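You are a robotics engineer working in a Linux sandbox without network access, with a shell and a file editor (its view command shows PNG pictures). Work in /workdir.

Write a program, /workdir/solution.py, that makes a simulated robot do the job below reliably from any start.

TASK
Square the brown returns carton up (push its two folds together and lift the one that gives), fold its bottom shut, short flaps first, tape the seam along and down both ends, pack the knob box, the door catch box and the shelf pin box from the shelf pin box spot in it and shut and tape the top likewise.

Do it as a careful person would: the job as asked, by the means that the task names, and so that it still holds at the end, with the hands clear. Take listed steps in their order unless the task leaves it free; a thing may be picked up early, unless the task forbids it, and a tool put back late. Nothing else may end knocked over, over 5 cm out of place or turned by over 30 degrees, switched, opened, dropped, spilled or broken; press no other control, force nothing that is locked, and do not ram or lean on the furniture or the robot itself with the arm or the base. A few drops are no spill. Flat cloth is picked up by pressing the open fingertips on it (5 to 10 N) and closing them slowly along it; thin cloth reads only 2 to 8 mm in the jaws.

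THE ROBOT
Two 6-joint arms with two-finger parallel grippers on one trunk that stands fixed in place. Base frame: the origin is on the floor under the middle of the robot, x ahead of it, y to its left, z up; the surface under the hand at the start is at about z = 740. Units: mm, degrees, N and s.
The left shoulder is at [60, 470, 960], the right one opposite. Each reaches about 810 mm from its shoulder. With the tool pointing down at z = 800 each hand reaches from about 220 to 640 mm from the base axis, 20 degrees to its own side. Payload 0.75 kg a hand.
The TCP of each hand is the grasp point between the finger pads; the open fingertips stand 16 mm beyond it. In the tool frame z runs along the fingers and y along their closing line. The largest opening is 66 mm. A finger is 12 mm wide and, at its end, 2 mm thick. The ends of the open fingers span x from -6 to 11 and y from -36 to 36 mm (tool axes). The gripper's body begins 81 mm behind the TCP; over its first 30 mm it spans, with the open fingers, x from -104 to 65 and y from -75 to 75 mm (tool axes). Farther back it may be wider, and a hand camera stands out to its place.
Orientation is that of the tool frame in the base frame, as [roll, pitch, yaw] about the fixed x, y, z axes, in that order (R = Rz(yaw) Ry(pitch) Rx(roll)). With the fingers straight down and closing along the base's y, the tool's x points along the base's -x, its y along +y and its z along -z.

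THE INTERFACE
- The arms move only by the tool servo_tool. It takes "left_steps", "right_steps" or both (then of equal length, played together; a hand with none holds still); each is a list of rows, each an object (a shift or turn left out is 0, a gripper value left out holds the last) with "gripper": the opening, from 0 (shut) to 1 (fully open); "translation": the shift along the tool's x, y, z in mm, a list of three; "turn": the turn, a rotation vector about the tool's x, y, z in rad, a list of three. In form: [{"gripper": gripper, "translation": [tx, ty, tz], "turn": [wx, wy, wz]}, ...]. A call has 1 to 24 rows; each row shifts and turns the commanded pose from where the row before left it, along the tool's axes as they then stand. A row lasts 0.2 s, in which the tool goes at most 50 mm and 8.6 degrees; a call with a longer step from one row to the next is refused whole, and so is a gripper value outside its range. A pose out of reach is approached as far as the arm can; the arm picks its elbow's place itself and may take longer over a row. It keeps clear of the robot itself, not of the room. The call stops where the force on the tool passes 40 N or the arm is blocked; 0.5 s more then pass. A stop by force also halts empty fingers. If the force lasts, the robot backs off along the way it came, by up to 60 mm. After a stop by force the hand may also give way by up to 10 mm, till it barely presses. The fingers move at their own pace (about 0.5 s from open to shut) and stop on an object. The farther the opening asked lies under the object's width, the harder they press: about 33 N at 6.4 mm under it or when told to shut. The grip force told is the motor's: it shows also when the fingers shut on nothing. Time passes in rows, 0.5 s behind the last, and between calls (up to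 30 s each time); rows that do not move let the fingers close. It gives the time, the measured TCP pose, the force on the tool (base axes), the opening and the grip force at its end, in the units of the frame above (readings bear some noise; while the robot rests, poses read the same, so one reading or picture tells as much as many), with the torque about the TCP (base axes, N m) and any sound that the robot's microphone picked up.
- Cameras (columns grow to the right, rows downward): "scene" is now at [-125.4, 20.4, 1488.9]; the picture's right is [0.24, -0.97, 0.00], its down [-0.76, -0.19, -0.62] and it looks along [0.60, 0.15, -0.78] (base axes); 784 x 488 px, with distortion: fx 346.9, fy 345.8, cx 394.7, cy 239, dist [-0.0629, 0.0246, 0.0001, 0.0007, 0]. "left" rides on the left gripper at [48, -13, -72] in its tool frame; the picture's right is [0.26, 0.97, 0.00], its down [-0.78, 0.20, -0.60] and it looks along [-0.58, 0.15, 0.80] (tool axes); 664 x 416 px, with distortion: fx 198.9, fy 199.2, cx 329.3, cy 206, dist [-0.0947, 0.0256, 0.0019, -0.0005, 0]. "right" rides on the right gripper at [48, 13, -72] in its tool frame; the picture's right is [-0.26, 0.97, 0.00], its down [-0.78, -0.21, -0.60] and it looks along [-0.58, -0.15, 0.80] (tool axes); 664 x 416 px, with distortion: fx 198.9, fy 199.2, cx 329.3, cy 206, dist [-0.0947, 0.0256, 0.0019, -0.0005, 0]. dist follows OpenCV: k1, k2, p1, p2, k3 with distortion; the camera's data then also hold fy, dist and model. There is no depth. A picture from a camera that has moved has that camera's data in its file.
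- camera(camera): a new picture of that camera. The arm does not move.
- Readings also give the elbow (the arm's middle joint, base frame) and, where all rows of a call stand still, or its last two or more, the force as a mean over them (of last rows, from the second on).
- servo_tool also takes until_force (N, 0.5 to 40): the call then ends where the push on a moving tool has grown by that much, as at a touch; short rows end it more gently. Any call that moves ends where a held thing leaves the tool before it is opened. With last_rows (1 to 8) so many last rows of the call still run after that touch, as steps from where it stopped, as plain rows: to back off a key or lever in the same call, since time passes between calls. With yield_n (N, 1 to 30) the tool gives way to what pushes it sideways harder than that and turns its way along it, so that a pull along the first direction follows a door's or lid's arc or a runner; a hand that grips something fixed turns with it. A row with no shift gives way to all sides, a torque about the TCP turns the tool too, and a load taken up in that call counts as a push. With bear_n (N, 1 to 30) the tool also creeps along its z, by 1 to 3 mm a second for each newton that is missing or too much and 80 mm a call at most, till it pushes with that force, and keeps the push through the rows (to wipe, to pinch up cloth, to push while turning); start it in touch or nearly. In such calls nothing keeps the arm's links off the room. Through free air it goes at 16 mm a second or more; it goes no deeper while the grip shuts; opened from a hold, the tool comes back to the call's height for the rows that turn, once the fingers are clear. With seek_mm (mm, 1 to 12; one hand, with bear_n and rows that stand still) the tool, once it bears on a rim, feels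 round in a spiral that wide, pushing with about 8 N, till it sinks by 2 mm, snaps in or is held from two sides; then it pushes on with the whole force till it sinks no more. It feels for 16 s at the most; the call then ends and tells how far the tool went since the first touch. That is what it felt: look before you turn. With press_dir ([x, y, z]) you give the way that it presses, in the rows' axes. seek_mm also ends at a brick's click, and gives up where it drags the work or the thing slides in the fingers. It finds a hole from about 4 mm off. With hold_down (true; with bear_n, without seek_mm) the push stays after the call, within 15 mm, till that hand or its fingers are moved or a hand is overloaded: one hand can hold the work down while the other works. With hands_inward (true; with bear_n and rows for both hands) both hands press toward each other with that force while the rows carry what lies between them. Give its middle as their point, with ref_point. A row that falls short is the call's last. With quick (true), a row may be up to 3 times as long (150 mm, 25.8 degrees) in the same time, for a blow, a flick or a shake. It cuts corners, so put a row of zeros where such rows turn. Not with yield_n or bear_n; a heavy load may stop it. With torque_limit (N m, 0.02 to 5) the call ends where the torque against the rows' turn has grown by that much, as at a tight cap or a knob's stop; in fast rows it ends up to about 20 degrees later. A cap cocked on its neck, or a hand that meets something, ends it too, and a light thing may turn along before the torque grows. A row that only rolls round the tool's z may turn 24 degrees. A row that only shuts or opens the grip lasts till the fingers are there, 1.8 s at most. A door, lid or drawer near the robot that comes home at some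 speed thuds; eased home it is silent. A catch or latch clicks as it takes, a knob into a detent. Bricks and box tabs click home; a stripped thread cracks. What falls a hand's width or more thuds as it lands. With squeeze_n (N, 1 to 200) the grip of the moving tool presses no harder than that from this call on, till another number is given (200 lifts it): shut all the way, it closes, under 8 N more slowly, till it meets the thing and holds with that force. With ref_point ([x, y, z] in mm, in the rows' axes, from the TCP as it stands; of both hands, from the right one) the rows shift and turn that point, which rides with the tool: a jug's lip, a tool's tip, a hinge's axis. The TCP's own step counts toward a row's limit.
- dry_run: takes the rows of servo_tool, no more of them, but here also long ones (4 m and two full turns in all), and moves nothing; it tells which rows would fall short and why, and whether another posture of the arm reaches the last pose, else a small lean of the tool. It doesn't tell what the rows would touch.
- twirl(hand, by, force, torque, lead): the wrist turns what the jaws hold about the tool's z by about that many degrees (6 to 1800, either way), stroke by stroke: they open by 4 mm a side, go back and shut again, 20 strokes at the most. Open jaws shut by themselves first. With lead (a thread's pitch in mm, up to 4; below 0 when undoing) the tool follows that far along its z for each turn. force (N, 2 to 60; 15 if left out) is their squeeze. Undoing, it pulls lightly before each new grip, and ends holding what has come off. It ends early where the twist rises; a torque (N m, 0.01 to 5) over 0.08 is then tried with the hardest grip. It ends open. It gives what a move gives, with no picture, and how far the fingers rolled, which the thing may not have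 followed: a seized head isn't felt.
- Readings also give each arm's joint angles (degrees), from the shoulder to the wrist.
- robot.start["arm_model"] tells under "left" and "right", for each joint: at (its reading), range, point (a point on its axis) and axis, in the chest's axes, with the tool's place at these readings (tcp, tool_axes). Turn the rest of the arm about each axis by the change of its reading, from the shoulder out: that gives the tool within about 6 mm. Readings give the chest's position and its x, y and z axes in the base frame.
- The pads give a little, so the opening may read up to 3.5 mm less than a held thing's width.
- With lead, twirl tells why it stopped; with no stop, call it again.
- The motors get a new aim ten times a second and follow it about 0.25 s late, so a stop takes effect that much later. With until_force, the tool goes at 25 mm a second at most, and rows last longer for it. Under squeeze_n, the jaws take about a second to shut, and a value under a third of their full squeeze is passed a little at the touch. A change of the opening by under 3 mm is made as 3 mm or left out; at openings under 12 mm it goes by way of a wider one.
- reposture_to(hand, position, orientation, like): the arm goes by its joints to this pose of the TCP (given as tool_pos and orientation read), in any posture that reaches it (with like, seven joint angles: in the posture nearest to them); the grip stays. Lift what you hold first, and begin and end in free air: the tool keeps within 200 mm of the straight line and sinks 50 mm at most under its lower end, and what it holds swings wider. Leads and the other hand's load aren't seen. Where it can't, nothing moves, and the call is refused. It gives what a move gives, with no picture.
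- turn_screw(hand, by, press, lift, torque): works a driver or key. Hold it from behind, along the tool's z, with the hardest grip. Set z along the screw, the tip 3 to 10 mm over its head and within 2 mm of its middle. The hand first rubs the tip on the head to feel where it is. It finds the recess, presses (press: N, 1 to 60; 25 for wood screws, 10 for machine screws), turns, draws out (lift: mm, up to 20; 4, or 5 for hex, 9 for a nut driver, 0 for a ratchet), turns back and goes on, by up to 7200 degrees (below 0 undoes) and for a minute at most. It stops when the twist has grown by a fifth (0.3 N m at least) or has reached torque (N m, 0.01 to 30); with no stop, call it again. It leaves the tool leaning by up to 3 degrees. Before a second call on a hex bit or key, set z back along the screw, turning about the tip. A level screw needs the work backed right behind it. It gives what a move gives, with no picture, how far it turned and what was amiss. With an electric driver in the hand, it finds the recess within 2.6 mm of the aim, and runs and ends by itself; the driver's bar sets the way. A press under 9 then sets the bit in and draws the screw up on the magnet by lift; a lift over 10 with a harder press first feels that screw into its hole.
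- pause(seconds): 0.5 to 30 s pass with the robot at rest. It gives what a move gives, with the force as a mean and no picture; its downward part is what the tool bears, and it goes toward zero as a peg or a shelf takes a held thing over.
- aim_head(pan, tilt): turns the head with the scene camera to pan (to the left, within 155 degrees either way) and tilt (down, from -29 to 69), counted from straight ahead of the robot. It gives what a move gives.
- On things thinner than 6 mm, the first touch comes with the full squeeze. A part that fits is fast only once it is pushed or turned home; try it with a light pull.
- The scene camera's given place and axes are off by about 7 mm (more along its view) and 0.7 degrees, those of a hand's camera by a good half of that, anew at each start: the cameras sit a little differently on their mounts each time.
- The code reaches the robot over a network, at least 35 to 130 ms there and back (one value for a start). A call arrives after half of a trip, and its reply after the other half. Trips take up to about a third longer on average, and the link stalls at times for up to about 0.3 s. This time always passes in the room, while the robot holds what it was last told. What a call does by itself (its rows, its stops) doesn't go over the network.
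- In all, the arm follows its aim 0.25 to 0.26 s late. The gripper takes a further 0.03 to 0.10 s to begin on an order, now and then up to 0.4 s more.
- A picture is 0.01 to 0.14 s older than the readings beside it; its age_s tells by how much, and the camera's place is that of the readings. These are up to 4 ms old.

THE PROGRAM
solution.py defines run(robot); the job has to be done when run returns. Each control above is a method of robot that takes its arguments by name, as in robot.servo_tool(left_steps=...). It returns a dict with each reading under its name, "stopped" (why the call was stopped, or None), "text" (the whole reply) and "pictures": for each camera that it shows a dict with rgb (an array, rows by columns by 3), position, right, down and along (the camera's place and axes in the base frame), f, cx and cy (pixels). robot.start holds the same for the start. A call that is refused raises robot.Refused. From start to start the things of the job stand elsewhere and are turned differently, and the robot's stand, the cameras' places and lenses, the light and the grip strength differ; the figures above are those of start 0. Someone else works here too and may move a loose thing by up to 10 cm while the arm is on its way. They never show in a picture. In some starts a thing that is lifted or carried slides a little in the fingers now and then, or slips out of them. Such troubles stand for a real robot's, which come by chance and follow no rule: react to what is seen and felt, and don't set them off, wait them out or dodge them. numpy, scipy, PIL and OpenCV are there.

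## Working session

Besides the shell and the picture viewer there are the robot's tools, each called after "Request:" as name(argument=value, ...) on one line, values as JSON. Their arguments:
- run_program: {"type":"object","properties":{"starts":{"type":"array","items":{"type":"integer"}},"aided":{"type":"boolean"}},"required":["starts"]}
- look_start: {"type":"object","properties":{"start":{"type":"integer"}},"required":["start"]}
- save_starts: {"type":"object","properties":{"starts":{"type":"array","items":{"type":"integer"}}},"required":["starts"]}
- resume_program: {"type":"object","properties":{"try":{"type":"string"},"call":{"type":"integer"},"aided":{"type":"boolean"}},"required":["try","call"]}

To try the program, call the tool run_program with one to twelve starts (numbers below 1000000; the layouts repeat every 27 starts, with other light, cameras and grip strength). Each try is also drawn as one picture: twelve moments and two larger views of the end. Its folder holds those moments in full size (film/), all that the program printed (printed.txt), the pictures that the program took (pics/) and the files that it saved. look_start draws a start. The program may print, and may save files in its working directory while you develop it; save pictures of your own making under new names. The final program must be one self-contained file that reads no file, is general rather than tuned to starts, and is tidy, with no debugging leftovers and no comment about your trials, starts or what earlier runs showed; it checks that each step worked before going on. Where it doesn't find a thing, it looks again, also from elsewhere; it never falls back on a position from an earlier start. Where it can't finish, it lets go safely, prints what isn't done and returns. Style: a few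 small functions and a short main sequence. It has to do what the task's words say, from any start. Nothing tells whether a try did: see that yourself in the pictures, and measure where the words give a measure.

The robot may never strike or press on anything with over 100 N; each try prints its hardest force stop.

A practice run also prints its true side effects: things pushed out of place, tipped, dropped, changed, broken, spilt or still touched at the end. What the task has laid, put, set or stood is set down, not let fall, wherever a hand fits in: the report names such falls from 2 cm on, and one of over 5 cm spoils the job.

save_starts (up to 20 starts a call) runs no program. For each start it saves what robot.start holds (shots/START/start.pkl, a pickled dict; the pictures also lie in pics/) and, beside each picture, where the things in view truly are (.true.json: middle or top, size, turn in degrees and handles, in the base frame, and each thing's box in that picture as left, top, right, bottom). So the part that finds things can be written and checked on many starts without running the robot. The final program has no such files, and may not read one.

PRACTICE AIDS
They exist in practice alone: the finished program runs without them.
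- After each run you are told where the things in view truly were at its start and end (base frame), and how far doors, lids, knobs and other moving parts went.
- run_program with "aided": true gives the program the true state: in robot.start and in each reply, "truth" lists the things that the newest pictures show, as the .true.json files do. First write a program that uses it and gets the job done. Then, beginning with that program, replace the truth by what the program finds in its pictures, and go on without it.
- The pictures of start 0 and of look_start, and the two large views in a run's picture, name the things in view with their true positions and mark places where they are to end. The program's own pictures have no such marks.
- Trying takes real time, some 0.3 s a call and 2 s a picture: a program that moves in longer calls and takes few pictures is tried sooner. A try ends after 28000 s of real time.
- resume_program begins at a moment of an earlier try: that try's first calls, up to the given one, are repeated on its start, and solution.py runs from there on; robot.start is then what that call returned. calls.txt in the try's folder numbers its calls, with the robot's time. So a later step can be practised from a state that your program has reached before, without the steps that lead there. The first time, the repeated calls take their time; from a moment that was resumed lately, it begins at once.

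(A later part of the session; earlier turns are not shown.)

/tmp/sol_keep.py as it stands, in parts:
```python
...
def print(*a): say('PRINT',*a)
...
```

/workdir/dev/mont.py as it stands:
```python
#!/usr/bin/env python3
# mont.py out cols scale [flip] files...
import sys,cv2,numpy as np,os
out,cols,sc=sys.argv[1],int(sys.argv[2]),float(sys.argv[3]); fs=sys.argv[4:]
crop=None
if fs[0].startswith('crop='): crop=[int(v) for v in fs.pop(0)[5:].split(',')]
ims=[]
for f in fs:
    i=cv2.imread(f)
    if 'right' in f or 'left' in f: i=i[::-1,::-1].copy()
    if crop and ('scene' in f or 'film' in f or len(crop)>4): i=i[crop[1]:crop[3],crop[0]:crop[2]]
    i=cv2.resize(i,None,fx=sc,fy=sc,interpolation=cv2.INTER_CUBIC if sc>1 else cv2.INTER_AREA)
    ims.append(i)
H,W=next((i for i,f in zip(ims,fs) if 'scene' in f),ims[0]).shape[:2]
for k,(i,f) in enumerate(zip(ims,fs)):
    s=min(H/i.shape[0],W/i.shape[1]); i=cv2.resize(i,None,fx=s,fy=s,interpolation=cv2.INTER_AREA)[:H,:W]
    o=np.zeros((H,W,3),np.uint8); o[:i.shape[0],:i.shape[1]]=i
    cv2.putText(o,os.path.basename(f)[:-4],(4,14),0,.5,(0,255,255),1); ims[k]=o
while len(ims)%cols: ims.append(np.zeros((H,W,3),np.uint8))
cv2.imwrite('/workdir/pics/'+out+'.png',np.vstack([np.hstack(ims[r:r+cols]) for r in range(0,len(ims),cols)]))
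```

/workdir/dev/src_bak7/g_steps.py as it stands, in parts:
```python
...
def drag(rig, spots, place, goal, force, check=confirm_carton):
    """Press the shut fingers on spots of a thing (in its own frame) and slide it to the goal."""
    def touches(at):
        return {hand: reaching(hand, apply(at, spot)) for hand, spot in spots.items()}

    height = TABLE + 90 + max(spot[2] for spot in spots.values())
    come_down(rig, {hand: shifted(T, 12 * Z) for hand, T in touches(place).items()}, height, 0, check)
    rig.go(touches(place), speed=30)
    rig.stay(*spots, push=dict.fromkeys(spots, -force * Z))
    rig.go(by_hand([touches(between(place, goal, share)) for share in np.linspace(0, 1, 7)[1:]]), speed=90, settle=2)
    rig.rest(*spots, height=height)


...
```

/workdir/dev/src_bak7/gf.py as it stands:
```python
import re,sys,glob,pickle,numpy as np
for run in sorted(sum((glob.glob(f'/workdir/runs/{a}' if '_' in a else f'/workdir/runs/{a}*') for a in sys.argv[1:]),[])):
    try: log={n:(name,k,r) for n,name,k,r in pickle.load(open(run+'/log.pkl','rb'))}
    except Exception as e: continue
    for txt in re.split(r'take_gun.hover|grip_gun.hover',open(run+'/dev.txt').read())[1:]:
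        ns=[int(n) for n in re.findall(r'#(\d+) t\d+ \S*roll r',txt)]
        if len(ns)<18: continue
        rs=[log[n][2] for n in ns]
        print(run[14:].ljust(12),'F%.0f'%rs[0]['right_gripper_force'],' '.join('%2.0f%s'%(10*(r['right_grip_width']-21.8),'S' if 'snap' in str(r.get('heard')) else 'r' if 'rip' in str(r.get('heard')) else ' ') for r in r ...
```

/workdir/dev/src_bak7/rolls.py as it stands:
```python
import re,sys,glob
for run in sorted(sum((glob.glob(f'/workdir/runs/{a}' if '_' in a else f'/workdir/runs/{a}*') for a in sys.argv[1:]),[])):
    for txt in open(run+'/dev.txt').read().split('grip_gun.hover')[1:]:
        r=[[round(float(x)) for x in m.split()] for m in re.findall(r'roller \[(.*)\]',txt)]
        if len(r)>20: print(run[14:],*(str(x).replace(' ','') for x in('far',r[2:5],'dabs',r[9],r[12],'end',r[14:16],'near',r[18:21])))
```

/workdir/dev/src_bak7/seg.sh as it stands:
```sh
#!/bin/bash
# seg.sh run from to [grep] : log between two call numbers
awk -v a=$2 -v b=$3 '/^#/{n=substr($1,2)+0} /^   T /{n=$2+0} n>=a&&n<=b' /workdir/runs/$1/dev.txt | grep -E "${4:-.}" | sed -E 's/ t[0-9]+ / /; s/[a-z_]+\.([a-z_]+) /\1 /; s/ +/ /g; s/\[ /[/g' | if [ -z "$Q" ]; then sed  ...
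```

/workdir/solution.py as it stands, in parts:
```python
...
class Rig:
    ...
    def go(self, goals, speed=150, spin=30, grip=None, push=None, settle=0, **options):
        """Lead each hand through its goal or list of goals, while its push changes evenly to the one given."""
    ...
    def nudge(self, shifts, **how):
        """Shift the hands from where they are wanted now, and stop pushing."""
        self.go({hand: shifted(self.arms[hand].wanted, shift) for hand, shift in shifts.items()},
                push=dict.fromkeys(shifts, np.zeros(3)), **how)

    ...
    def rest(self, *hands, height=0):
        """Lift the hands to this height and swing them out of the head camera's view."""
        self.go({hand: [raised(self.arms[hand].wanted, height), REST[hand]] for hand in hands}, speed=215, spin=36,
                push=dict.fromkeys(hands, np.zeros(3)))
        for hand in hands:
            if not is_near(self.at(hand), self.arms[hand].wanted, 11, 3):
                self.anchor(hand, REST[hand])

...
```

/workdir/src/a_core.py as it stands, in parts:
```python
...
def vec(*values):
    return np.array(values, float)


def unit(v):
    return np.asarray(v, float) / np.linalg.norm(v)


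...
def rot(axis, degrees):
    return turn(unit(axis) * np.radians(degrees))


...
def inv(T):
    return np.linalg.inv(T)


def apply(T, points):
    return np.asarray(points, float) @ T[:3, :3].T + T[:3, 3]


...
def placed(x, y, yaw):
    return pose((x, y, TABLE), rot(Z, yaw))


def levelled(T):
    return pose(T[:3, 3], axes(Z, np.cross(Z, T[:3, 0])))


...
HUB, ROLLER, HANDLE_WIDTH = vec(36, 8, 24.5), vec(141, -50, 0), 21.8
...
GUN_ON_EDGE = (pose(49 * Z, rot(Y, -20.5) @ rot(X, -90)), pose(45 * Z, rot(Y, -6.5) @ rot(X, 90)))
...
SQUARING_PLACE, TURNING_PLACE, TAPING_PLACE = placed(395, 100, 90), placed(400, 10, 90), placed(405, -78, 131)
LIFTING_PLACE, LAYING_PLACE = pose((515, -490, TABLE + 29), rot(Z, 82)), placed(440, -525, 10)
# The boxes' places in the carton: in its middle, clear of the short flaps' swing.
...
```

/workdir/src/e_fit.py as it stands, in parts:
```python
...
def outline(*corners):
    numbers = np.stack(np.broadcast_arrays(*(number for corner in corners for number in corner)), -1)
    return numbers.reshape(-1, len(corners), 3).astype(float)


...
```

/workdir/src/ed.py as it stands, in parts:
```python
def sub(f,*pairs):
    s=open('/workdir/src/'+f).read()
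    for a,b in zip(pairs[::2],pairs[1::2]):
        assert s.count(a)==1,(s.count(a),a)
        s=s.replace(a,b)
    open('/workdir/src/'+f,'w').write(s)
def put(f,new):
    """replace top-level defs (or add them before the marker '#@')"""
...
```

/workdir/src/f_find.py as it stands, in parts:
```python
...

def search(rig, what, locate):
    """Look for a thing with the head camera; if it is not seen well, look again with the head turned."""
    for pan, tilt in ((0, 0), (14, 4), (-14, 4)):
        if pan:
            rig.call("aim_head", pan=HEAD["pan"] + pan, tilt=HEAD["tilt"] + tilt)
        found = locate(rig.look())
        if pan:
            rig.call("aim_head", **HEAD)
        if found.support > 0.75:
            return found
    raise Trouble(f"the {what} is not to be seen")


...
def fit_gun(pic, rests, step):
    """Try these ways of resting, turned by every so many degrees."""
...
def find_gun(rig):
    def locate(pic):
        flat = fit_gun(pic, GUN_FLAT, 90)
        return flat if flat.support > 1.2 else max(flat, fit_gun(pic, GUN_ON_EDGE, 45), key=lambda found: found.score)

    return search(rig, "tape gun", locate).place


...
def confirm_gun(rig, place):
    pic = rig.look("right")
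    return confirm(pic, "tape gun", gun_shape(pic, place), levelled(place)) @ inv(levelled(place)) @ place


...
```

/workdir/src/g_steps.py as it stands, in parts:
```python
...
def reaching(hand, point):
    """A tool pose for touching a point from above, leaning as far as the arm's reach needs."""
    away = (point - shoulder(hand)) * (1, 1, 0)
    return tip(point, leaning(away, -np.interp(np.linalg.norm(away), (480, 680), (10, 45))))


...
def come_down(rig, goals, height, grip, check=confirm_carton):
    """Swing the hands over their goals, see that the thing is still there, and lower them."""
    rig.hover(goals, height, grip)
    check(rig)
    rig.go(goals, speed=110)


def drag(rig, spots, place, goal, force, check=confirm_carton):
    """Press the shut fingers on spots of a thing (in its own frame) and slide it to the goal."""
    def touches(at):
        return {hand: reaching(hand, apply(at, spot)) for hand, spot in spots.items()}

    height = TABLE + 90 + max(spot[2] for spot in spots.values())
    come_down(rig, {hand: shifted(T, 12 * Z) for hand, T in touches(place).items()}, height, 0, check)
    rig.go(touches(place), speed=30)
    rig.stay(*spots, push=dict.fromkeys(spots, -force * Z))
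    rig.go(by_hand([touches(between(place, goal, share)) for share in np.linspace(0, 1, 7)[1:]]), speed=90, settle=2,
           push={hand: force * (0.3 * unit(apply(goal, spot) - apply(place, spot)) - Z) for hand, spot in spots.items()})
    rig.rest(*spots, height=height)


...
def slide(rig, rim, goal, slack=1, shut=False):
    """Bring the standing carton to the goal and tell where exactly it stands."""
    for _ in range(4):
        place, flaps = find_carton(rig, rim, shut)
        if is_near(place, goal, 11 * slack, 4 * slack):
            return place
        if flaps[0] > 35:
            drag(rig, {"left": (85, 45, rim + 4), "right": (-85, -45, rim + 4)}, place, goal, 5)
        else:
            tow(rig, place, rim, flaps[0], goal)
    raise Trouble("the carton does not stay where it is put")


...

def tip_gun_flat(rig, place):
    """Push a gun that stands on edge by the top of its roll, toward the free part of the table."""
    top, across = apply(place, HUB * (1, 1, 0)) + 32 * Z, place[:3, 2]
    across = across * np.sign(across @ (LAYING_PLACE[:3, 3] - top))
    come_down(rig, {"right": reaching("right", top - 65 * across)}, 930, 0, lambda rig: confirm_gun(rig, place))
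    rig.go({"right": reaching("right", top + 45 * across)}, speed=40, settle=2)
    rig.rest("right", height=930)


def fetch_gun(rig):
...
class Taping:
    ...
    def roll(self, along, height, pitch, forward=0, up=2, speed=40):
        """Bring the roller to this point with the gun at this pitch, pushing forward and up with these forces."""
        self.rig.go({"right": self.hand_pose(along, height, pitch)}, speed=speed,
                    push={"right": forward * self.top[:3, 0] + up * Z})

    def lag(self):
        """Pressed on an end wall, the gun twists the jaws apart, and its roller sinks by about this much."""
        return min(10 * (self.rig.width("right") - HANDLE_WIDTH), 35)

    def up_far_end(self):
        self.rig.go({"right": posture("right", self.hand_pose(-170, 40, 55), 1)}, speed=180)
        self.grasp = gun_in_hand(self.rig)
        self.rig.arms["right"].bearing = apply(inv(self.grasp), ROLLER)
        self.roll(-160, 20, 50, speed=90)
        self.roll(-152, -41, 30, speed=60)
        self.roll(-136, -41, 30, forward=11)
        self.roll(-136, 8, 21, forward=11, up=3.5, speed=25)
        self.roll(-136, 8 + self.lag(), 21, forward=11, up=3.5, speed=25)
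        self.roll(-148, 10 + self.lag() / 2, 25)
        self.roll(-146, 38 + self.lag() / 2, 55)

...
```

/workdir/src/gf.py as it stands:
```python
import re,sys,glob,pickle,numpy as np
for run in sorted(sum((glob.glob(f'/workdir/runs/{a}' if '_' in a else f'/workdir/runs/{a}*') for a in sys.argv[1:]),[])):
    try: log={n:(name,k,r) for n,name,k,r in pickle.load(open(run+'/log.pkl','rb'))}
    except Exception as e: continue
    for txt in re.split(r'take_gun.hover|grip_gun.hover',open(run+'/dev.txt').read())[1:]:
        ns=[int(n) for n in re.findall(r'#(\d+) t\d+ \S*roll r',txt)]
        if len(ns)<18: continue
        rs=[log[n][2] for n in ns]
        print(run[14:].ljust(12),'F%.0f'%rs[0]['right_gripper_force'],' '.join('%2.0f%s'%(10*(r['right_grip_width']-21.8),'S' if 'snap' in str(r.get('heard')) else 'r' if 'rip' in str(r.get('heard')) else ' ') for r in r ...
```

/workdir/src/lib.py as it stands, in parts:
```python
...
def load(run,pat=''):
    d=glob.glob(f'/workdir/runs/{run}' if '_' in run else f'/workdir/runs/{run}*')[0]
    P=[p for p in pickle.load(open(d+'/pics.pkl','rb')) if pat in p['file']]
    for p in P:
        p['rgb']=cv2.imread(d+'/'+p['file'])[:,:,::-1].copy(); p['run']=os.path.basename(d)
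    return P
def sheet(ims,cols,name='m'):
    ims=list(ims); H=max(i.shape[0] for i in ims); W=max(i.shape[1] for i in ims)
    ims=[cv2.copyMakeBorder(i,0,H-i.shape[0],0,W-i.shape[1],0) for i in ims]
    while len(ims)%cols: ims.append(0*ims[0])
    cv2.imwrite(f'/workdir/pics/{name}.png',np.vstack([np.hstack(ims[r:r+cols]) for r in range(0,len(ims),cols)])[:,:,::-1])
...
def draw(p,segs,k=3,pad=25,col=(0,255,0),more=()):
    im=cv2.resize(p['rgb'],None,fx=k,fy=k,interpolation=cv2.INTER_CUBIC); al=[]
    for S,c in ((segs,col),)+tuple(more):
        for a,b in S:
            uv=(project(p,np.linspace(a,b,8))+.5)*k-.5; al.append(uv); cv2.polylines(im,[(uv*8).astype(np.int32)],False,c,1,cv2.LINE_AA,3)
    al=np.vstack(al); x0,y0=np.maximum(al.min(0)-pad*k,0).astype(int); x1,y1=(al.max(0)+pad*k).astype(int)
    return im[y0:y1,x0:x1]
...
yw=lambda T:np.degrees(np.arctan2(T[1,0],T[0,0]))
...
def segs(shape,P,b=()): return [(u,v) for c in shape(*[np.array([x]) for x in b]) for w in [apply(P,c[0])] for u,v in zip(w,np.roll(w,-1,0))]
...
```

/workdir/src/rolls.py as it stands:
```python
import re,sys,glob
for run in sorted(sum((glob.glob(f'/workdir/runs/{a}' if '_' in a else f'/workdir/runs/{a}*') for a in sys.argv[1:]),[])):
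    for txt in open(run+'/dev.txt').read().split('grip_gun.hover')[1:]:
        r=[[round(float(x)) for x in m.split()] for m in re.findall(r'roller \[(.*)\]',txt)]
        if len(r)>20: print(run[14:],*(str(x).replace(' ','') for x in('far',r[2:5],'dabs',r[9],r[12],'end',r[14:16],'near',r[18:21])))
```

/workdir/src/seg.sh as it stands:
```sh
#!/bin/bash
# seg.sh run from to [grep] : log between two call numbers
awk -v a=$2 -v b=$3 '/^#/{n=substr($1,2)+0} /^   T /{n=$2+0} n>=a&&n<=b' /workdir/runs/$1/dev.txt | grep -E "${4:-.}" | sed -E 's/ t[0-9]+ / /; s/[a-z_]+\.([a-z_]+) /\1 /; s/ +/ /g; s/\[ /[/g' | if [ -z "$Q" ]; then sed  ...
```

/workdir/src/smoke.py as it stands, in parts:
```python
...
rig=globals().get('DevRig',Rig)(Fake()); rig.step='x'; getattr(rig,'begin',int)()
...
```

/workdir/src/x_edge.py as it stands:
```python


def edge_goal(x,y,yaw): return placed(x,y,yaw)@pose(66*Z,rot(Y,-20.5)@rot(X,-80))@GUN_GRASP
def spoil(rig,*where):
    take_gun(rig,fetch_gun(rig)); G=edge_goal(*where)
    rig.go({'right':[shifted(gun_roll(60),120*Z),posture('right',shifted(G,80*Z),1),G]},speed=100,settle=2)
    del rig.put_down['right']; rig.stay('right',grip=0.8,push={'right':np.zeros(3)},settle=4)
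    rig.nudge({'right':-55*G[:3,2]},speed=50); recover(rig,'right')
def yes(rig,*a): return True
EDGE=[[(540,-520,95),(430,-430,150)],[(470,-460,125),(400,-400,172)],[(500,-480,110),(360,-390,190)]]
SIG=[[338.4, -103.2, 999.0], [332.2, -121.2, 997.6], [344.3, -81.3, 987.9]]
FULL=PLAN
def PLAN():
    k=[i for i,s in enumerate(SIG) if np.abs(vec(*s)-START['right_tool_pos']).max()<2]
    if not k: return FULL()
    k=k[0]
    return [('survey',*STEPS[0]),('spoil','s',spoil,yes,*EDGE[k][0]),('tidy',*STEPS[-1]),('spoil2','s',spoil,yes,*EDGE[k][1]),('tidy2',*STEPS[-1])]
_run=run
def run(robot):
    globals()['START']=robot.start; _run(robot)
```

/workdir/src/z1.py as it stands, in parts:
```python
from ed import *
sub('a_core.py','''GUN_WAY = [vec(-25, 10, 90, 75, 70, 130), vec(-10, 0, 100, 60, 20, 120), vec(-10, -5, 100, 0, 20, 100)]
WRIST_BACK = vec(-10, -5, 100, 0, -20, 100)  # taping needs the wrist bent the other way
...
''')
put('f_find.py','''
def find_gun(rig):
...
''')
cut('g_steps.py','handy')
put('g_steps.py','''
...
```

View /workdir/runs/069_start23/film.png

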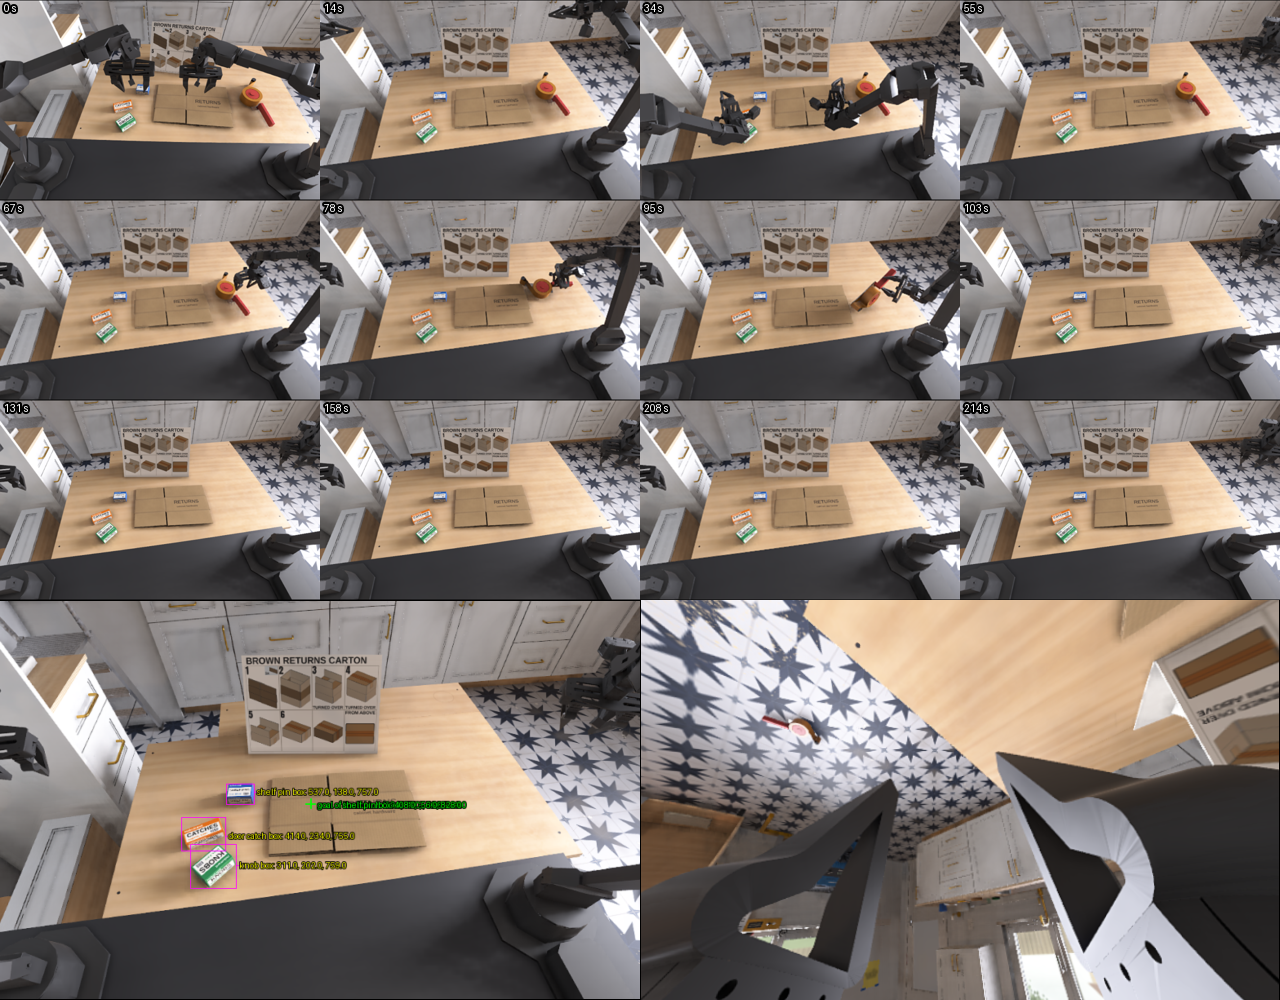

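```bash
cd /workdir/src; Q=1 ./seg.sh 069_start4 148 163 "^#|!!"; python3 rolls.py 069 066; python3 gf.py 069; for d in ../runs/069_start{47,48,55}; do echo $d $(sed -n '/^== flip/,/^== splay/p' $d/dev.txt | grep "fit find_carton" | awk '{print $3,$4,$5,$6}' | tr '\n' '|'); done; ./seg.sh 069_start47 270 290 "^#.*drag|  T"
```

```text
#148 hover r p[500 -577 871] e[-1 -1 1] a0 F[-10 2 2] g66.0 q[-15 26 91 2 63 -17] L7.9
#150 grip_gun r p[492 -574 772] e[-1 2 -2] a0 F[3 -1 4] g66.0 q[-14 35 97 2 48 -14] L8.1
#151 stay r p[492 -574 771] e[-2 2 -3] a0 F[-2 0 4] g21.8 q[-14 35 97 2 48 -15] L8.1
#154 rest l p[372 470 1072] e[1 0 -1] a0 F[1 0 -5] g66.0 q[-1 -22 112 3 69 3] L3.3
#155 anchor l p[372 470 1075] e[1 0 2] a0 F[1 1 -5] g66.0 q[-1 -22 112 3 69 3] L3.3
#157 stay r p[535 -558 877] e[0 0 0] a0 F[-3 1 1] g57.8 q[-11 35 75 1 76 -14] L8.7
#158 nudge r p[534 -559 914] e[-1 -1 -8] a1 F[-1 0 -5] g57.8 q[-11 33 71 1 83 -14] L8.7
#159 nudge r p[535 -558 959] e[0 0 -8] a1 F[0 0 -6] g57.8 q[-11 31 65 1 90 -14] L8.7
#160 nudge r p[535 -558 1004] e[0 0 -8] a1 F[-4 1 -6] g57.8 q[-11 31 57 1 99 -14] L8.7
#161 nudge r p[536 -559 1052] e[1 -1 -5] a0 F[-16 3 -7] g57.8 q[-11 33 44 1 109 -14] L8.7
#162 rest r p[342 -602 1074] e[0 0 1] a0 F[7 -4 4] g57.8 q[-26 -22 112 2 70 4] L3.3
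#163 anchor r p[341 -602 1076] e[-1 -1 3] a1 F[7 -4 4] g57.8 q[-26 -22 112 2 70 4] L3.3
066_start36 far [[-138,4,-49],[-139,4,-8],[-139,4,-6]] dabs [-113,2,12] [-102,4,12] end [[96,2,12],[111,4,12]] near [[138,0,-6],[132,0,-31],[130,-2,-63]]
066_start36 far [[-140,0,-50],[-139,0,-27],[-140,-1,-8]] dabs [-111,-2,12] [-95,-4,12] end [[105,1,12],[129,5,4]] near [[147,7,-7],[134,4,-22],[134,5,-60]]
066_start38 far [[-138,1,-54],[-138,-2,-21],[-138,-1,-14]] dabs [-116,1,12] [-99,3,12] end [[94,5,12],[110,5,12]] near [[138,5,-6],[134,2,-33],[133,3,-69]]
066_start38 far [[-139,5,-53],[-140,4,-30],[-140,5,-18]] dabs [-113,-1,12] [-100,0,12] end [[102,-3,12],[114,-2,12]] near [[146,-1,-4],[133,-5,-22],[134,-7,-58]]
066_start39 far [[-137,4,-51],[-138,0,-18],[-138,0,-9]] dabs [-115,4,12] [-103,7,12] end [[94,6,13],[106,8,12]] near [[137,5,-6],[134,1,-41],[134,0,-65]]
066_start39 far [[-138,5,-52],[-139,6,-34],[-138,4,-13]] dabs [-110,6,12] [-97,7,12] end [[103,7,13],[118,8,11]] near [[147,5,-5],[134,0,-28],[134,5,-63]]
066_start40 far [[-139,4,-49],[-140,3,-23],[-140,3,-10]] dabs [-115,8,13] [-102,10,13] end [[96,8,12],[114,12,12]] near [[139,1,-7],[132,-3,-42],[133,0,-67]]
066_start40 far [[-140,7,-58],[-140,8,-36],[-140,7,-11]] dabs [-110,5,12] [-95,4,12] end [[105,4,12],[127,8,4]] near [[146,6,-6],[133,2,-30],[134,5,-63]]
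066_start41 far [[-140,4,-66],[-140,2,-39],[-140,2,-16]] dabs [-111,2,12] [-98,1,12] end [[104,-1,12],[115,0,12]] near [[148,1,-6],[134,-1,-25],[134,-2,-64]]
066_start41 far [[-139,8,-59],[-139,9,-37],[-139,9,-12]] dabs [-108,6,12] [-96,7,12] end [[109,2,12],[132,10,2]] near [[150,0,-7],[134,0,-21],[134,1,-60]]
066_start42 far [[-139,3,-52],[-139,4,-17],[-139,4,-8]] dabs [-118,1,12] [-106,5,12] end [[94,1,12],[107,2,12]] near [[137,11,-9],[134,7,-40],[134,9,-64]]
066_start42 far [[-140,5,-59],[-140,3,-37],[-139,2,-12]] dabs [-111,-5,12] [-97,-3,12] end [[103,-2,12],[114,0,12]] near [[144,6,-6],[133,12,-32],[133,15,-62]]
066_start43 far [[-139,2,-47],[-140,1,-19],[-139,2,-7]] dabs [-111,3,12] [-101,5,12] end [[99,6,12],[112,6,12]] near [[141,8,1],[134,11,-24],[133,8,-58]]
066_start43 far [[-138,4,-46],[-139,3,-24],[-139,5,-10]] dabs [-108,7,13] [-94,4,12] end [[102,4,12],[114,6,12]] near [[146,4,-1],[134,3,-16],[134,3,-56]]
069_start47 far [[-140,0,-56],[-139,-3,-13],[-139,-5,-12]] dabs [-113,-3,12] [-102,0,12] end [[98,1,12],[109,2,12]] near [[141,1,-9],[132,-1,-36],[133,0,-68]]
069_start47 far [[-139,6,-56],[-139,5,-31],[-140,4,-16]] dabs [-112,6,12] [-99,8,12] end [[107,8,12],[115,7,12]] near [[149,2,-7],[135,1,-28],[134,2,-58]]
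069_start48 far [[-141,5,-50],[-140,4,-21],[-140,5,-8]] dabs [-114,0,12] [-101,1,12] end [[97,1,12],[109,2,12]] near [[139,7,-6],[135,6,-31],[133,5,-63]]
069_start48 far [[-139,1,-57],[-139,-1,-40],[-139,1,-16]] dabs [-115,0,12] [-100,4,12] end [[103,4,12],[114,4,12]] near [[147,5,-4],[134,4,-23],[134,4,-62]]
069_start55 far [[-138,1,-51],[-139,-1,-16],[-139,-1,-10]] dabs [-112,1,13] [-100,3,12] end [[101,6,13],[110,7,12]] near [[141,5,-11],[132,-1,-39],[133,-2,-68]]
069_start55 far [[-139,4,-53],[-139,4,-26],[-139,2,-13]] dabs [-108,2,13] [-96,7,12] end [[106,7,13],[114,6,12]] near [[145,6,-10],[134,2,-32],[134,6,-65]]
069_start47  F33 -1  -1  -1r  1r  1   1  -1  -1  -1  -1r -1  -1  -1  -1r -1r -1r -1  -1  -1  20r 18  18  10S 10 
069_start47  F33 -1  -1   2S 14S 14r 14  -1  -1  -1  -1r -1  -1  -1r -1r -1r -1  -1  -1  -1  12r  8S 10  10S 10 
069_start48  F33  0   0   0r  8r  8   8   0   0   0   0r  0   0   0r  0r  0r  0r  0   0   0  17r 13r 15  15S 15 
069_start48  F34  0   0   3S 22S 22r 22   1   0   0   0r  0   0   0r  0r  0r  0   0   0   0  12r 12S 12   3S  3 
069_start55  F33  0   0   0r  6r  6   6   0   0   0   0r  0   0   0r  0r  0r  0   0   0   0  20r 17r 17  10S  6 
069_start55  F34  0   0   0r 13r 13r 10   0   0   0   0r  0   0   0r  0r  0r  0   0   0   0  17r 17S 17  10S  6 
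../runs/069_start47 [412 -74 740] 130.8|[389 1 740] 97.0|[396 6 740] 94.2|
../runs/069_start48 [411 -77 740] 128.7|[391 5 740] 93.8|
../runs/069_start55 [406 -74 740] 128.7|[386 2 740] 97.2|[395 5 740] 94.5|
 T 274 th88 bb=90 fb=90 lb=91 rb=91 bt=1 ft=1 lt=0 rt=0
#275 come_down l p[314 -36 958] e[-6 -2 0] a0 F[1 -4 4] g0.0 L8.8
#275 come_down r p[499 -110 958] e[1 2 0] a1 F[2 1 5] g0.0 L8.8
#276 drag l p[316 -36 947] e[-4 -1 1] a0 F[2 -2 10] g0.0 L8.8
#276 drag r p[499 -110 950] e[2 2 4] a1 F[4 1 11] g0.0 L8.8
#277 stay l p[316 -36 947] e[-4 -1 1] a1 F[2 -4 15] g0.0 L8.8
#277 stay r p[500 -110 950] e[2 2 3] a1 F[4 2 16] g0.0 L8.8
#278 drag l p[349 95 946] e[-6 0 -1] a0 F[5 -10 4] g0.0 L7.6
#278 drag r p[442 -79 950] e[0 -1 3] a1 F[8 5 7] g0.0 L8.5
#279 rest l p[370 472 1077] e[-2 2 4] a1 F[6 1 4] g0.0 L3.3
#279 rest r p[340 -600 1074] e[-2 2 1] a1 F[6 -3 4] g0.0 L3.2
 T 280 car[301,-10,876]-84/90 red[491,-554,769]-3/0
 T 282 bb=90 fb=90 rb=91 bt=1 ft=0 lt=0 rt=0
#283 come_down l p[331 79 960] e[-2 -1 1] a1 F[2 -3 5] g0.0 L7.7
#283 come_down r p[436 -80 959] e[-5 1 0] a1 F[1 2 4] g0.0 L8.4
#284 drag l p[331 79 947] e[-3 -1 0] a0 F[1 -2 4] g0.0 L7.7
#284 drag r p[439 -79 950] e[-2 2 3] a1 F[2 1 12] g0.0 L8.4
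#285 stay l p[331 79 946] e[-3 -1 -1] a0 F[0 -1 9] g0.0 L7.7
#285 stay r p[440 -79 950] e[-1 2 3] a1 F[-1 -1 13] g0.0 L8.4
#286 drag l p[348 91 946] e[-6 -4 -1] a1 F[-6 -2 9] g0.0 L7.7
#286 drag r p[444 -77 950] e[2 1 3] a1 F[-4 -7 8] g0.0 L8.5
#287 rest l p[367 472 1077] e[-4 2 4] a1 F[6 -1 4] g0.0 L3.2
#287 rest r p[342 -602 1075] e[0 0 2] a1 F[7 -3 2] g0.0 L3.3
 T 288 car[308,-1,876]-87/90 red[491,-554,769]-3/0
 T 290 bb=90 fb=90 rb=91 bt=2 ft=-1 lt=0 rt=0
```

```bash
cd /workdir/src; cat > /tmp/t.py <<'EOF'
from lib import *
from multiprocessing import Pool
old=gun_shape
def new(pic,place):
    eye = apply(inv(place), pic["pose"][:3, 3])
    toward=unit((eye-HUB)*(1,1,0))
    arc=[HUB*(1,1,0)+rot(Z,a)@toward*54 for a in np.linspace(-88,88,12)]
    band=outline(*(p+HUB[2]*Z for p in arc),*(p-HUB[2]*Z for p in arc[::-1]))
    a=12*np.cross(toward,Z); rol=outline(*(ROLLER+i*a+26*k*Z for i,k in((1,1),(1,-1),(-1,-1),(-1,1))))
    o=old(pic,place)
    return lambda: o()+[apply(inv(levelled(place)) @ place, l) for l in (band,rol)[:MODE]]
P=[p for r in('069_start4','069_start22') for p in load(r,'tidy') if p['camera']=='scene' and p['truth'].get('red tape gun',{}).get('tilt',0)==90 or p['camera']=='scene' and 80<p['truth'].get('red tape gun',{}).get('tilt',0)<100]
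P=[P[i] for i in (0,1,4,5,6,7,8,9,10,-1)]+load('069_start23','tidy')[:1]
def job(a):
    global MODE,gun_shape
    i,MODE=a; gun_shape=new; p=P[i]; f=fit_gun(p,GUN_ON_EDGE,45); t=p['truth'].get('red tape gun',{'centre':[0,0,0],'yaw':0})
    return f"{t['yaw']:.0f} e{(f.place[:3,3]-t['centre']).round()} {(yw(f.place)-t['yaw']+180)%360-180:.0f} s{f.score:.0f} q{f.support:.2f}",draw(p,segs(f.shape,levelled(f.place)),k=2,pad=10)
R=Pool(8).map(job,[(i,m) for i in range(len(P)) for m in range(3)])
for i in range(len(P)): print(' | '.join(r[0] for r in R[3*i:3*i+3]))
sheet([r[1] for r in R[2::3]],6)
EOF
nproc; time ./py /tmp/t.py
```

```text
2
101 e[ 5. -1.  0.] 1 s189 q1.18 | 101 e[ 5. -1.  0.] 1 s189 q1.18 | 101 e[ 5. -1.  0.] 1 s189 q1.18
119 e[ 5. -4.  0.] -0 s95 q0.94 | 119 e[ 5. -4.  0.] -0 s95 q0.94 | 119 e[ 5. -4.  0.] -0 s95 q0.94
97 e[ 4. -1.  0.] 0 s210 q1.20 | 97 e[ 4. -1.  0.] 0 s210 q1.20 | 97 e[ 4. -1.  0.] 0 s210 q1.20
155 e[ 7. -5.  0.] 1 s93 q0.91 | 155 e[ 7. -5.  0.] 1 s93 q0.91 | 155 e[ 7. -5.  0.] 1 s93 q0.91
-179 e[ 5. -4.  0.] 1 s115 q0.81 | -179 e[ 5. -4.  0.] 1 s115 q0.81 | -179 e[ 5. -4.  0.] 1 s115 q0.81
160 e[ 6. -5.  0.] 1 s85 q0.82 | 160 e[ 6. -5.  0.] 1 s85 q0.82 | 160 e[ 6. -5.  0.] 1 s85 q0.82
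-177 e[-5. -7.  0.] 0 s58 q0.72 | -177 e[-5. -7.  0.] 0 s58 q0.72 | -177 e[-5. -7.  0.] 0 s58 q0.72
-177 e[-5. -7.  0.] 0 s71 q0.74 | -177 e[-5. -7.  0.] 0 s71 q0.74 | -177 e[-5. -7.  0.] 0 s71 q0.74
-177 e[-4. -8.  0.] 0 s52 q0.71 | -177 e[-4. -8.  0.] 0 s52 q0.71 | -177 e[-4. -8.  0.] 0 s52 q0.71
-151 e[-5. -6.  0.] -0 s211 q1.04 | -151 e[-5. -6.  0.] -0 s211 q1.04 | -151 e[-5. -6.  0.] -0 s211 q1.04
0 e[ 701. -152.  785.] 78 s158 q0.93 | 0 e[ 701. -152.  785.] 78 s158 q0.93 | 0 e[ 701. -152.  785.] 78 s158 q0.93
real	4m18.335s
user	7m45.223s
sys	0m32.047s
```

View /workdir/pics/m.png

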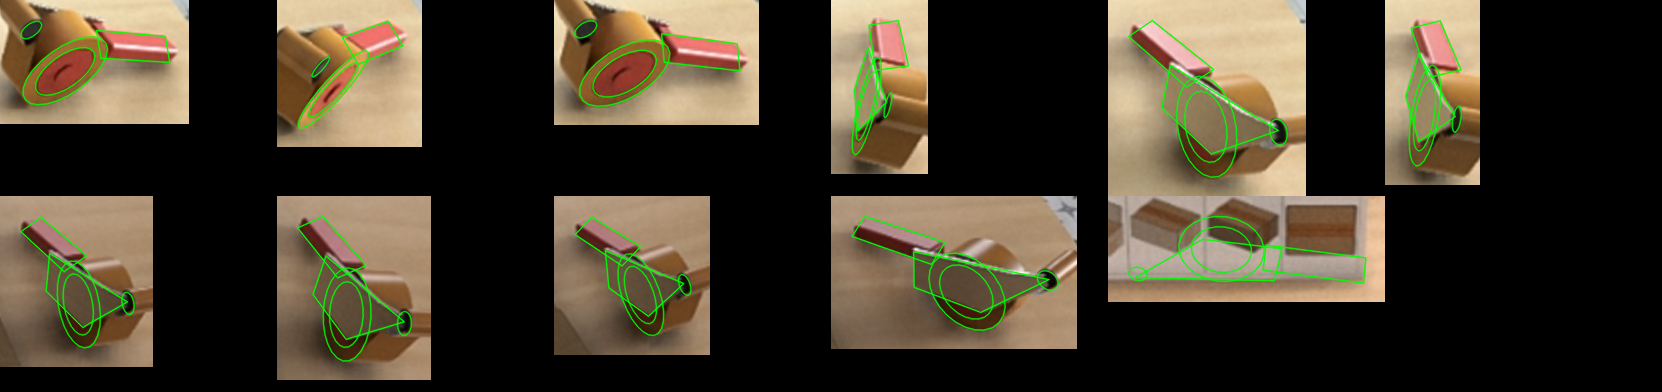

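```bash
cd /workdir/src; sed -i 's/^from lib import \*/from lib import *\nimport lib/; s/; gun_shape=new;/; lib.gun_shape=new;/; s/for m in range(3)\])/for m in (1,2)])/; s/R\[3\*i:3\*i+3\]/R[2*i:2*i+2]/; s/R\[2::3\]/R[1::2]/; s/Pool(8)/Pool(2)/' /tmp/t.py; ./py /tmp/t.py
cat > /tmp/u.py <<'EOF'
import re,sys,glob,pickle,numpy as np
a=np.array([np.cos(np.radians(131)),np.sin(np.radians(131)),0])
for run in sorted(glob.glob('/workdir/runs/06[69]*')):
    try: log={n:(name,k,r) for n,name,k,r in pickle.load(open(run+'/log.pkl','rb'))}
    except Exception as e: continue
    for txt in re.split(r'grip_gun.hover',open(run+'/dev.txt').read())[1:]:
        m=re.findall(r'#(\d+) t\d+ \S*roll r p\[.*?\] e\[(.*?)\]',txt)
        if len(m)<18: continue
        rs=[log[int(n)][2] for n,e in m]; es=[np.array(e.split(),float)@a for n,e in m]
        print(run[14:].ljust(12),'B' if rs[0]['right_tool_pos'][2]>950 else 'T',' | '.join('e%3.0f F%3.0f w%2.0f %s'%(e,np.dot(r['right_wrist_force'],a),10*(r['right_grip_width']-21.8),''.join(c for w,c in(('snap','S'),('rip','r')) if w in str(r.get('heard'))).ljust(2)) for r,e in zip(rs[1:5],es[1:5])))
print([r.get('heard') for r in rs[:5]])
EOF
python3 /tmp/u.py
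```

```text
101 e[ 5. -0.  0.] 1 s308 q1.24 | 101 e[ 5. -0.  0.] 1 s298 q1.15
119 e[ 3. -1.  0.] 0 s202 q1.11 | 119 e[ 3. -1.  0.] 0 s209 q1.06
97 e[ 4. -1.  0.] -0 s329 q1.24 | 97 e[ 4. -1.  0.] 0 s335 q1.20
155 e[ 8. -5.  0.] 1 s162 q0.97 | 155 e[ 6. -4.  0.] 2 s222 q1.05
-179 e[ 3. -3.  0.] 1 s162 q0.82 | -179 e[ 4. -4.  0.] 1 s207 q0.86
160 e[ 5. -4.  0.] 1 s134 q0.84 | 160 e[ 5. -4.  0.] 1 s178 q0.89
-177 e[-4. -6.  0.] 0 s81 q0.72 | -177 e[-5. -6.  0.] 0 s113 q0.77
-177 e[-5. -7.  0.] 0 s114 q0.77 | -177 e[-5. -7.  0.] 0 s150 q0.81
-177 e[-4. -8.  0.] 0 s75 q0.72 | -177 e[-4. -8.  0.] -0 s102 q0.76
-151 e[-5. -6.  0.] -1 s227 q0.94 | -151 e[-5. -6.  0.] -0 s197 q0.86
0 e[ 701. -151.  785.] 78 s108 q0.75 | 0 e[ 771. -291.  789.] 161 s69 q0.88
066_start36  B e -3 F  6 w-2    | e  6 F-15 w-2 r  | e  8 F -4 w 2 r  | e  8 F -5 w 2   
066_start36  B e -3 F  6 w-2    | e  0 F-16 w-2 r  | e  6 F -6 w16 r  | e  6 F-12 w16 r 
066_start38  B e -4 F  6 w 0    | e  3 F-16 w 0    | e  6 F -6 w 6 r  | e  6 F -6 w 6 r 
066_start38  B e -2 F  6 w 0    | e -1 F-17 w 0 Sr | e  6 F -7 w12 Sr | e  5 F-14 w12 r 
066_start39  B e -4 F  6 w-1    | e  5 F-13 w 0 r  | e 10 F -3 w 8 r  | e 10 F -5 w 8   
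066_start39  B e -3 F  5 w-1    | e  1 F-14 w 1 r  | e  9 F -8 w20 r  | e  8 F-11 w20 r 
066_start40  B e -4 F  7 w 0    | e  6 F-15 w 0 r  | e 10 F -2 w12 r  | e 10 F -5 w12 r 
066_start40  B e -4 F  7 w 0    | e  4 F-15 w 8 Sr | e 10 F -7 w24 Sr | e 10 F-11 w28 r 
066_start41  B e -4 F  6 w 0    | e  2 F-15 w 7 r  | e  6 F -6 w22 r  | e  6 F -7 w22 r 
066_start41  B e -4 F  6 w 0    | e  3 F-15 w 7 Sr | e  8 F -5 w22 Sr | e  8 F-12 w22 r 
066_start42  B e -4 F  7 w 0    | e  7 F-14 w 0 r  | e 10 F -4 w 7 r  | e 10 F -4 w 7   
066_start42  B e -4 F  7 w 0    | e  4 F-14 w 7 Sr | e 10 F -3 w22 Sr | e 10 F-11 w22 r 
066_start43  B e -3 F  6 w-1    | e  1 F-15 w-1 r  | e  6 F -7 w10 r  | e  5 F -6 w10   
066_start43  B e -1 F  6 w-1    | e  0 F-15 w-1 r  | e  7 F -5 w13 r  | e  6 F-12 w13 r 
069_start47  B e -4 F  5 w-1    | e  7 F-13 w-1 r  | e 10 F -5 w 1 r  | e  9 F -5 w 1   
069_start47  B e -3 F  5 w-1    | e  4 F-16 w 2 Sr | e  9 F -7 w14 Sr | e  9 F-11 w14 r 
069_start48  B e -3 F  7 w 0    | e  2 F-17 w 0 r  | e  6 F -6 w 8 r  | e  5 F -7 w 8   
069_start48  B e -2 F  6 w 0    | e -1 F-17 w 3 Sr | e  6 F -7 w22 Sr | e  6 F-14 w22 r 
069_start55  B e -5 F  5 w 0    | e  4 F-14 w 0 r  | e  6 F -6 w 6 r  | e  7 F -5 w 6   
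069_start55  B e -4 F  5 w 0    | e  3 F-14 w 0 r  | e  8 F -5 w13 r  | e  8 F-11 w13 r 
[None, None, 'rip', 'rip', 'rip']
```

```bash
cd /workdir/src; cat > /tmp/u.py <<'EOF'
from lib import *
a=rot(Z,131)@X
for run in sorted(glob.glob('/workdir/runs/06[69]*')):
    A=pickle.load(open(run+'/pics.pkl','rb'))
    for st in('tape1','tape2'):
        P=[p for p in A if p['step']==st and p['camera']=='scene' and 'roll' in p['why'] and 'carton' in p['truth']]
        if len(P)<20: continue
        c0=vec(*P[0]['truth']['carton']['centre']); l0=P[0]['hands']['left'][:3,3]
        print(run[14:],st,'carton',' '.join('%d'%round((p['truth']['carton']['centre']-c0)@a) for p in P[:23]),' left',[round((p['hands']['left'][:3,3]-l0)@a) for p in P[2:6]])
EOF
./py /tmp/u.py; cd ..; d=runs/068_start48/pics; python3 dev/mont.py m 4 2 crop=320,110,500,290 $d/218_scene.png $d/268_scene.png $d/289_scene.png $d/359_scene.png $d/220_right.png $d/291_right.png $d/361_right.png runs/069_start48/$(ls runs/069_start48 | grep "tape1_right" | sed -n 2p)
```

```text
066_start36 tape1 carton 0 0 0 0 0 0 0 0 0 0 0 0 0 0 2 2 2 2 2 2 2 2 2  left [0, 0, 0, 0]
066_start36 tape2 carton 0 0 0 0 0 0 0 0 0 0 0 0 0 0 0 0 0 0 0 0 0 0 0  left [1, 1, 1, 1]
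066_start38 tape1 carton 0 0 0 0 0 0 0 0 0 0 0 0 0 0 6 5 5 5 5 4 4 4 4  left [0, 0, 0, 0]
066_start38 tape2 carton 0 0 1 1 1 1 1 1 1 1 1 1 1 1 1 1 1 1 1 1 1 1 1  left [0, 0, 0, 0]
066_start39 tape1 carton 0 0 0 1 1 1 0 0 0 0 0 0 0 0 6 5 5 5 5 5 5 5 5  left [0, 0, 0, 0]
066_start39 tape2 carton 0 0 0 0 0 0 0 0 0 0 0 0 0 0 1 1 1 1 1 1 1 1 1  left [0, 0, 0, 0]
066_start40 tape1 carton 0 0 0 0 0 0 0 0 0 0 0 0 0 0 3 3 3 3 3 2 2 2 2  left [0, 0, 0, 0]
066_start40 tape2 carton 0 0 0 0 0 0 0 0 0 0 0 0 0 0 1 1 1 1 1 1 1 1 1  left [0, 0, 0, 0]
066_start41 tape1 carton 0 0 1 1 1 1 1 1 1 1 1 1 1 1 2 1 1 1 1 0 0 0 0  left [0, 0, 0, 0]
066_start41 tape2 carton 0 0 0 0 0 0 0 0 0 0 0 0 0 0 0 0 1 1 1 0 0 0 0  left [0, 0, 0, 0]
066_start42 tape1 carton 0 0 0 0 0 0 0 0 0 0 0 0 0 0 4 4 4 4 4 4 4 4 4  left [0, 0, 0, 0]
066_start42 tape2 carton 0 0 0 0 0 0 0 0 0 0 0 0 0 0 1 1 1 1 1 1 1 1 1  left [0, 0, 0, 0]
066_start43 tape1 carton 0 0 0 0 0 0 0 0 0 0 0 0 1 0 6 6 6 6 6 5 5 5 5  left [0, 1, 1, 1]
066_start43 tape2 carton 0 0 0 0 0 0 0 0 0 0 0 0 0 0 2 2 2 2 2 2 2 2 2  left [0, 0, 0, 0]
069_start47 tape1 carton 0 0 0 0 0 0 0 0 0 0 0 0 0 0 2 2 2 2 2 1 1 1 1  left [1, 1, 1, 1]
069_start47 tape2 carton 0 0 1 1 1 1 1 1 1 1 1 1 1 1 1 1 1 1 1 1 1 1 1  left [0, 0, 0, 0]
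069_start48 tape1 carton 0 1 1 1 1 1 1 1 1 1 1 1 1 1 4 4 4 4 4 4 4 4 4  left [0, 0, 0, 0]
069_start48 tape2 carton 0 0 0 0 0 0 0 0 0 0 0 0 0 0 1 1 1 1 1 1 1 1 1  left [0, 0, 0, 0]
069_start55 tape1 carton 0 0 0 1 1 1 1 1 1 1 1 1 1 1 4 5 5 5 5 4 4 4 4  left [0, 0, 0, 0]
069_start55 tape2 carton 0 0 0 0 0 0 0 0 0 0 0 0 0 0 1 1 1 1 1 1 1 1 1  left [0, 0, 0, 0]
```

View /workdir/pics/m.png

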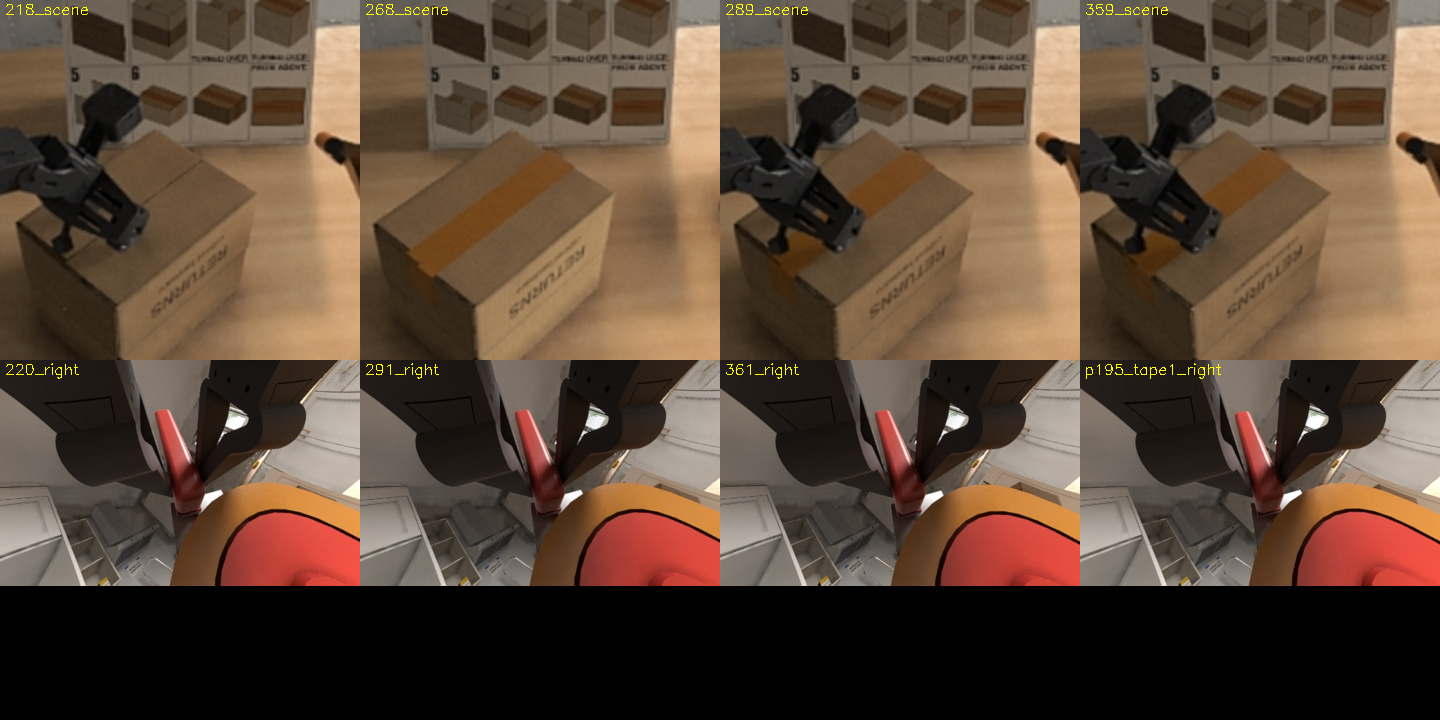

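```bash
cd /workdir/src; cat > /tmp/e1.py <<'EOF'
from ed import *
sub('g_steps.py',''', speed=90, settle=2,
           push={hand: force * (0.3 * unit(apply(goal, spot) - apply(place, spot)) - Z) for hand, spot in spots.items()})
''',''', speed=90, settle=2)
''','(85, 45, rim + 4), "right": (-85, -45, rim + 4)','(102, 52, rim + 4), "right": (-102, -52, rim + 4)',
'''        self.roll(-136, 8, 21, forward=11, up=3.5, speed=25)
        self.roll(-136, 8 + self.lag(), 21, forward=11, up=3.5, speed=25)
''','''        press = 11 if self.lag() > 1.5 else 12.5  # harder, unless the jaws already feel it
        self.roll(-136, -41, 30, forward=press)
        self.roll(-136, 8, 21, forward=press, up=3.5, speed=25)
        self.roll(-136, 8 + self.lag(), 21, forward=press, up=3.5, speed=25)
''')
put('g_steps.py','''def tip_gun_flat(rig, place):
    """Push a gun that stands on edge toward the free part of the table, and upward, so that it tips and does not slide."""
    hub, across = apply(place, HUB * (1, 1, 0)), place[:3, 2]
    across = across * np.sign(across @ (LAYING_PLACE[:3, 3] - hub))
    way = [reaching("right", hub + ahead * across + up * Z) for ahead, up in ((-65, 8), (-42, 8), (0, 44), (40, 48))]
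    come_down(rig, {"right": way[0]}, 930, 0, lambda rig: confirm_gun(rig, place))
    rig.go({"right": way[1:]}, speed=40, settle=2)
    rig.rest("right", height=930)
''')
sub('g_steps.py','on edge toward the free part of the table, and upward, so that it tips and does not slide','on edge toward the laying place, and upward so that it tips and does not slide')
sub('a_core.py','placed(440, -525, 10)','placed(410, -525, 10)')
sub('f_find.py','def search(rig, what, locate):','def search(rig, what, locate, least=0.75):','if found.support > 0.75:','if found.support > least:','search(rig, "tape gun", locate)','search(rig, "tape gun", locate, 0.65)')
sub('x_edge.py',"rig.nudge({'right':-55*G[:3,2]},speed=50)","rig.nudge({'right':-90*G[:3,2]},speed=50)",'grip=0.8','grip=1','(470,-460,125)','(500,-500,122)')
EOF
./py /tmp/e1.py; { cat [a-h]_*.py x_log.py y_dev.py x_edge.py; echo "FILM={'roll':24}; LIMIT=4"; } > ../solution.py; ./smoke.py 2>&1 | tail -5; awk 'length>120{print FILENAME":"FNR}' [a-h]_*.py
```

```text
square_up trouble the carton does not stay where it is put
smoke ok
```

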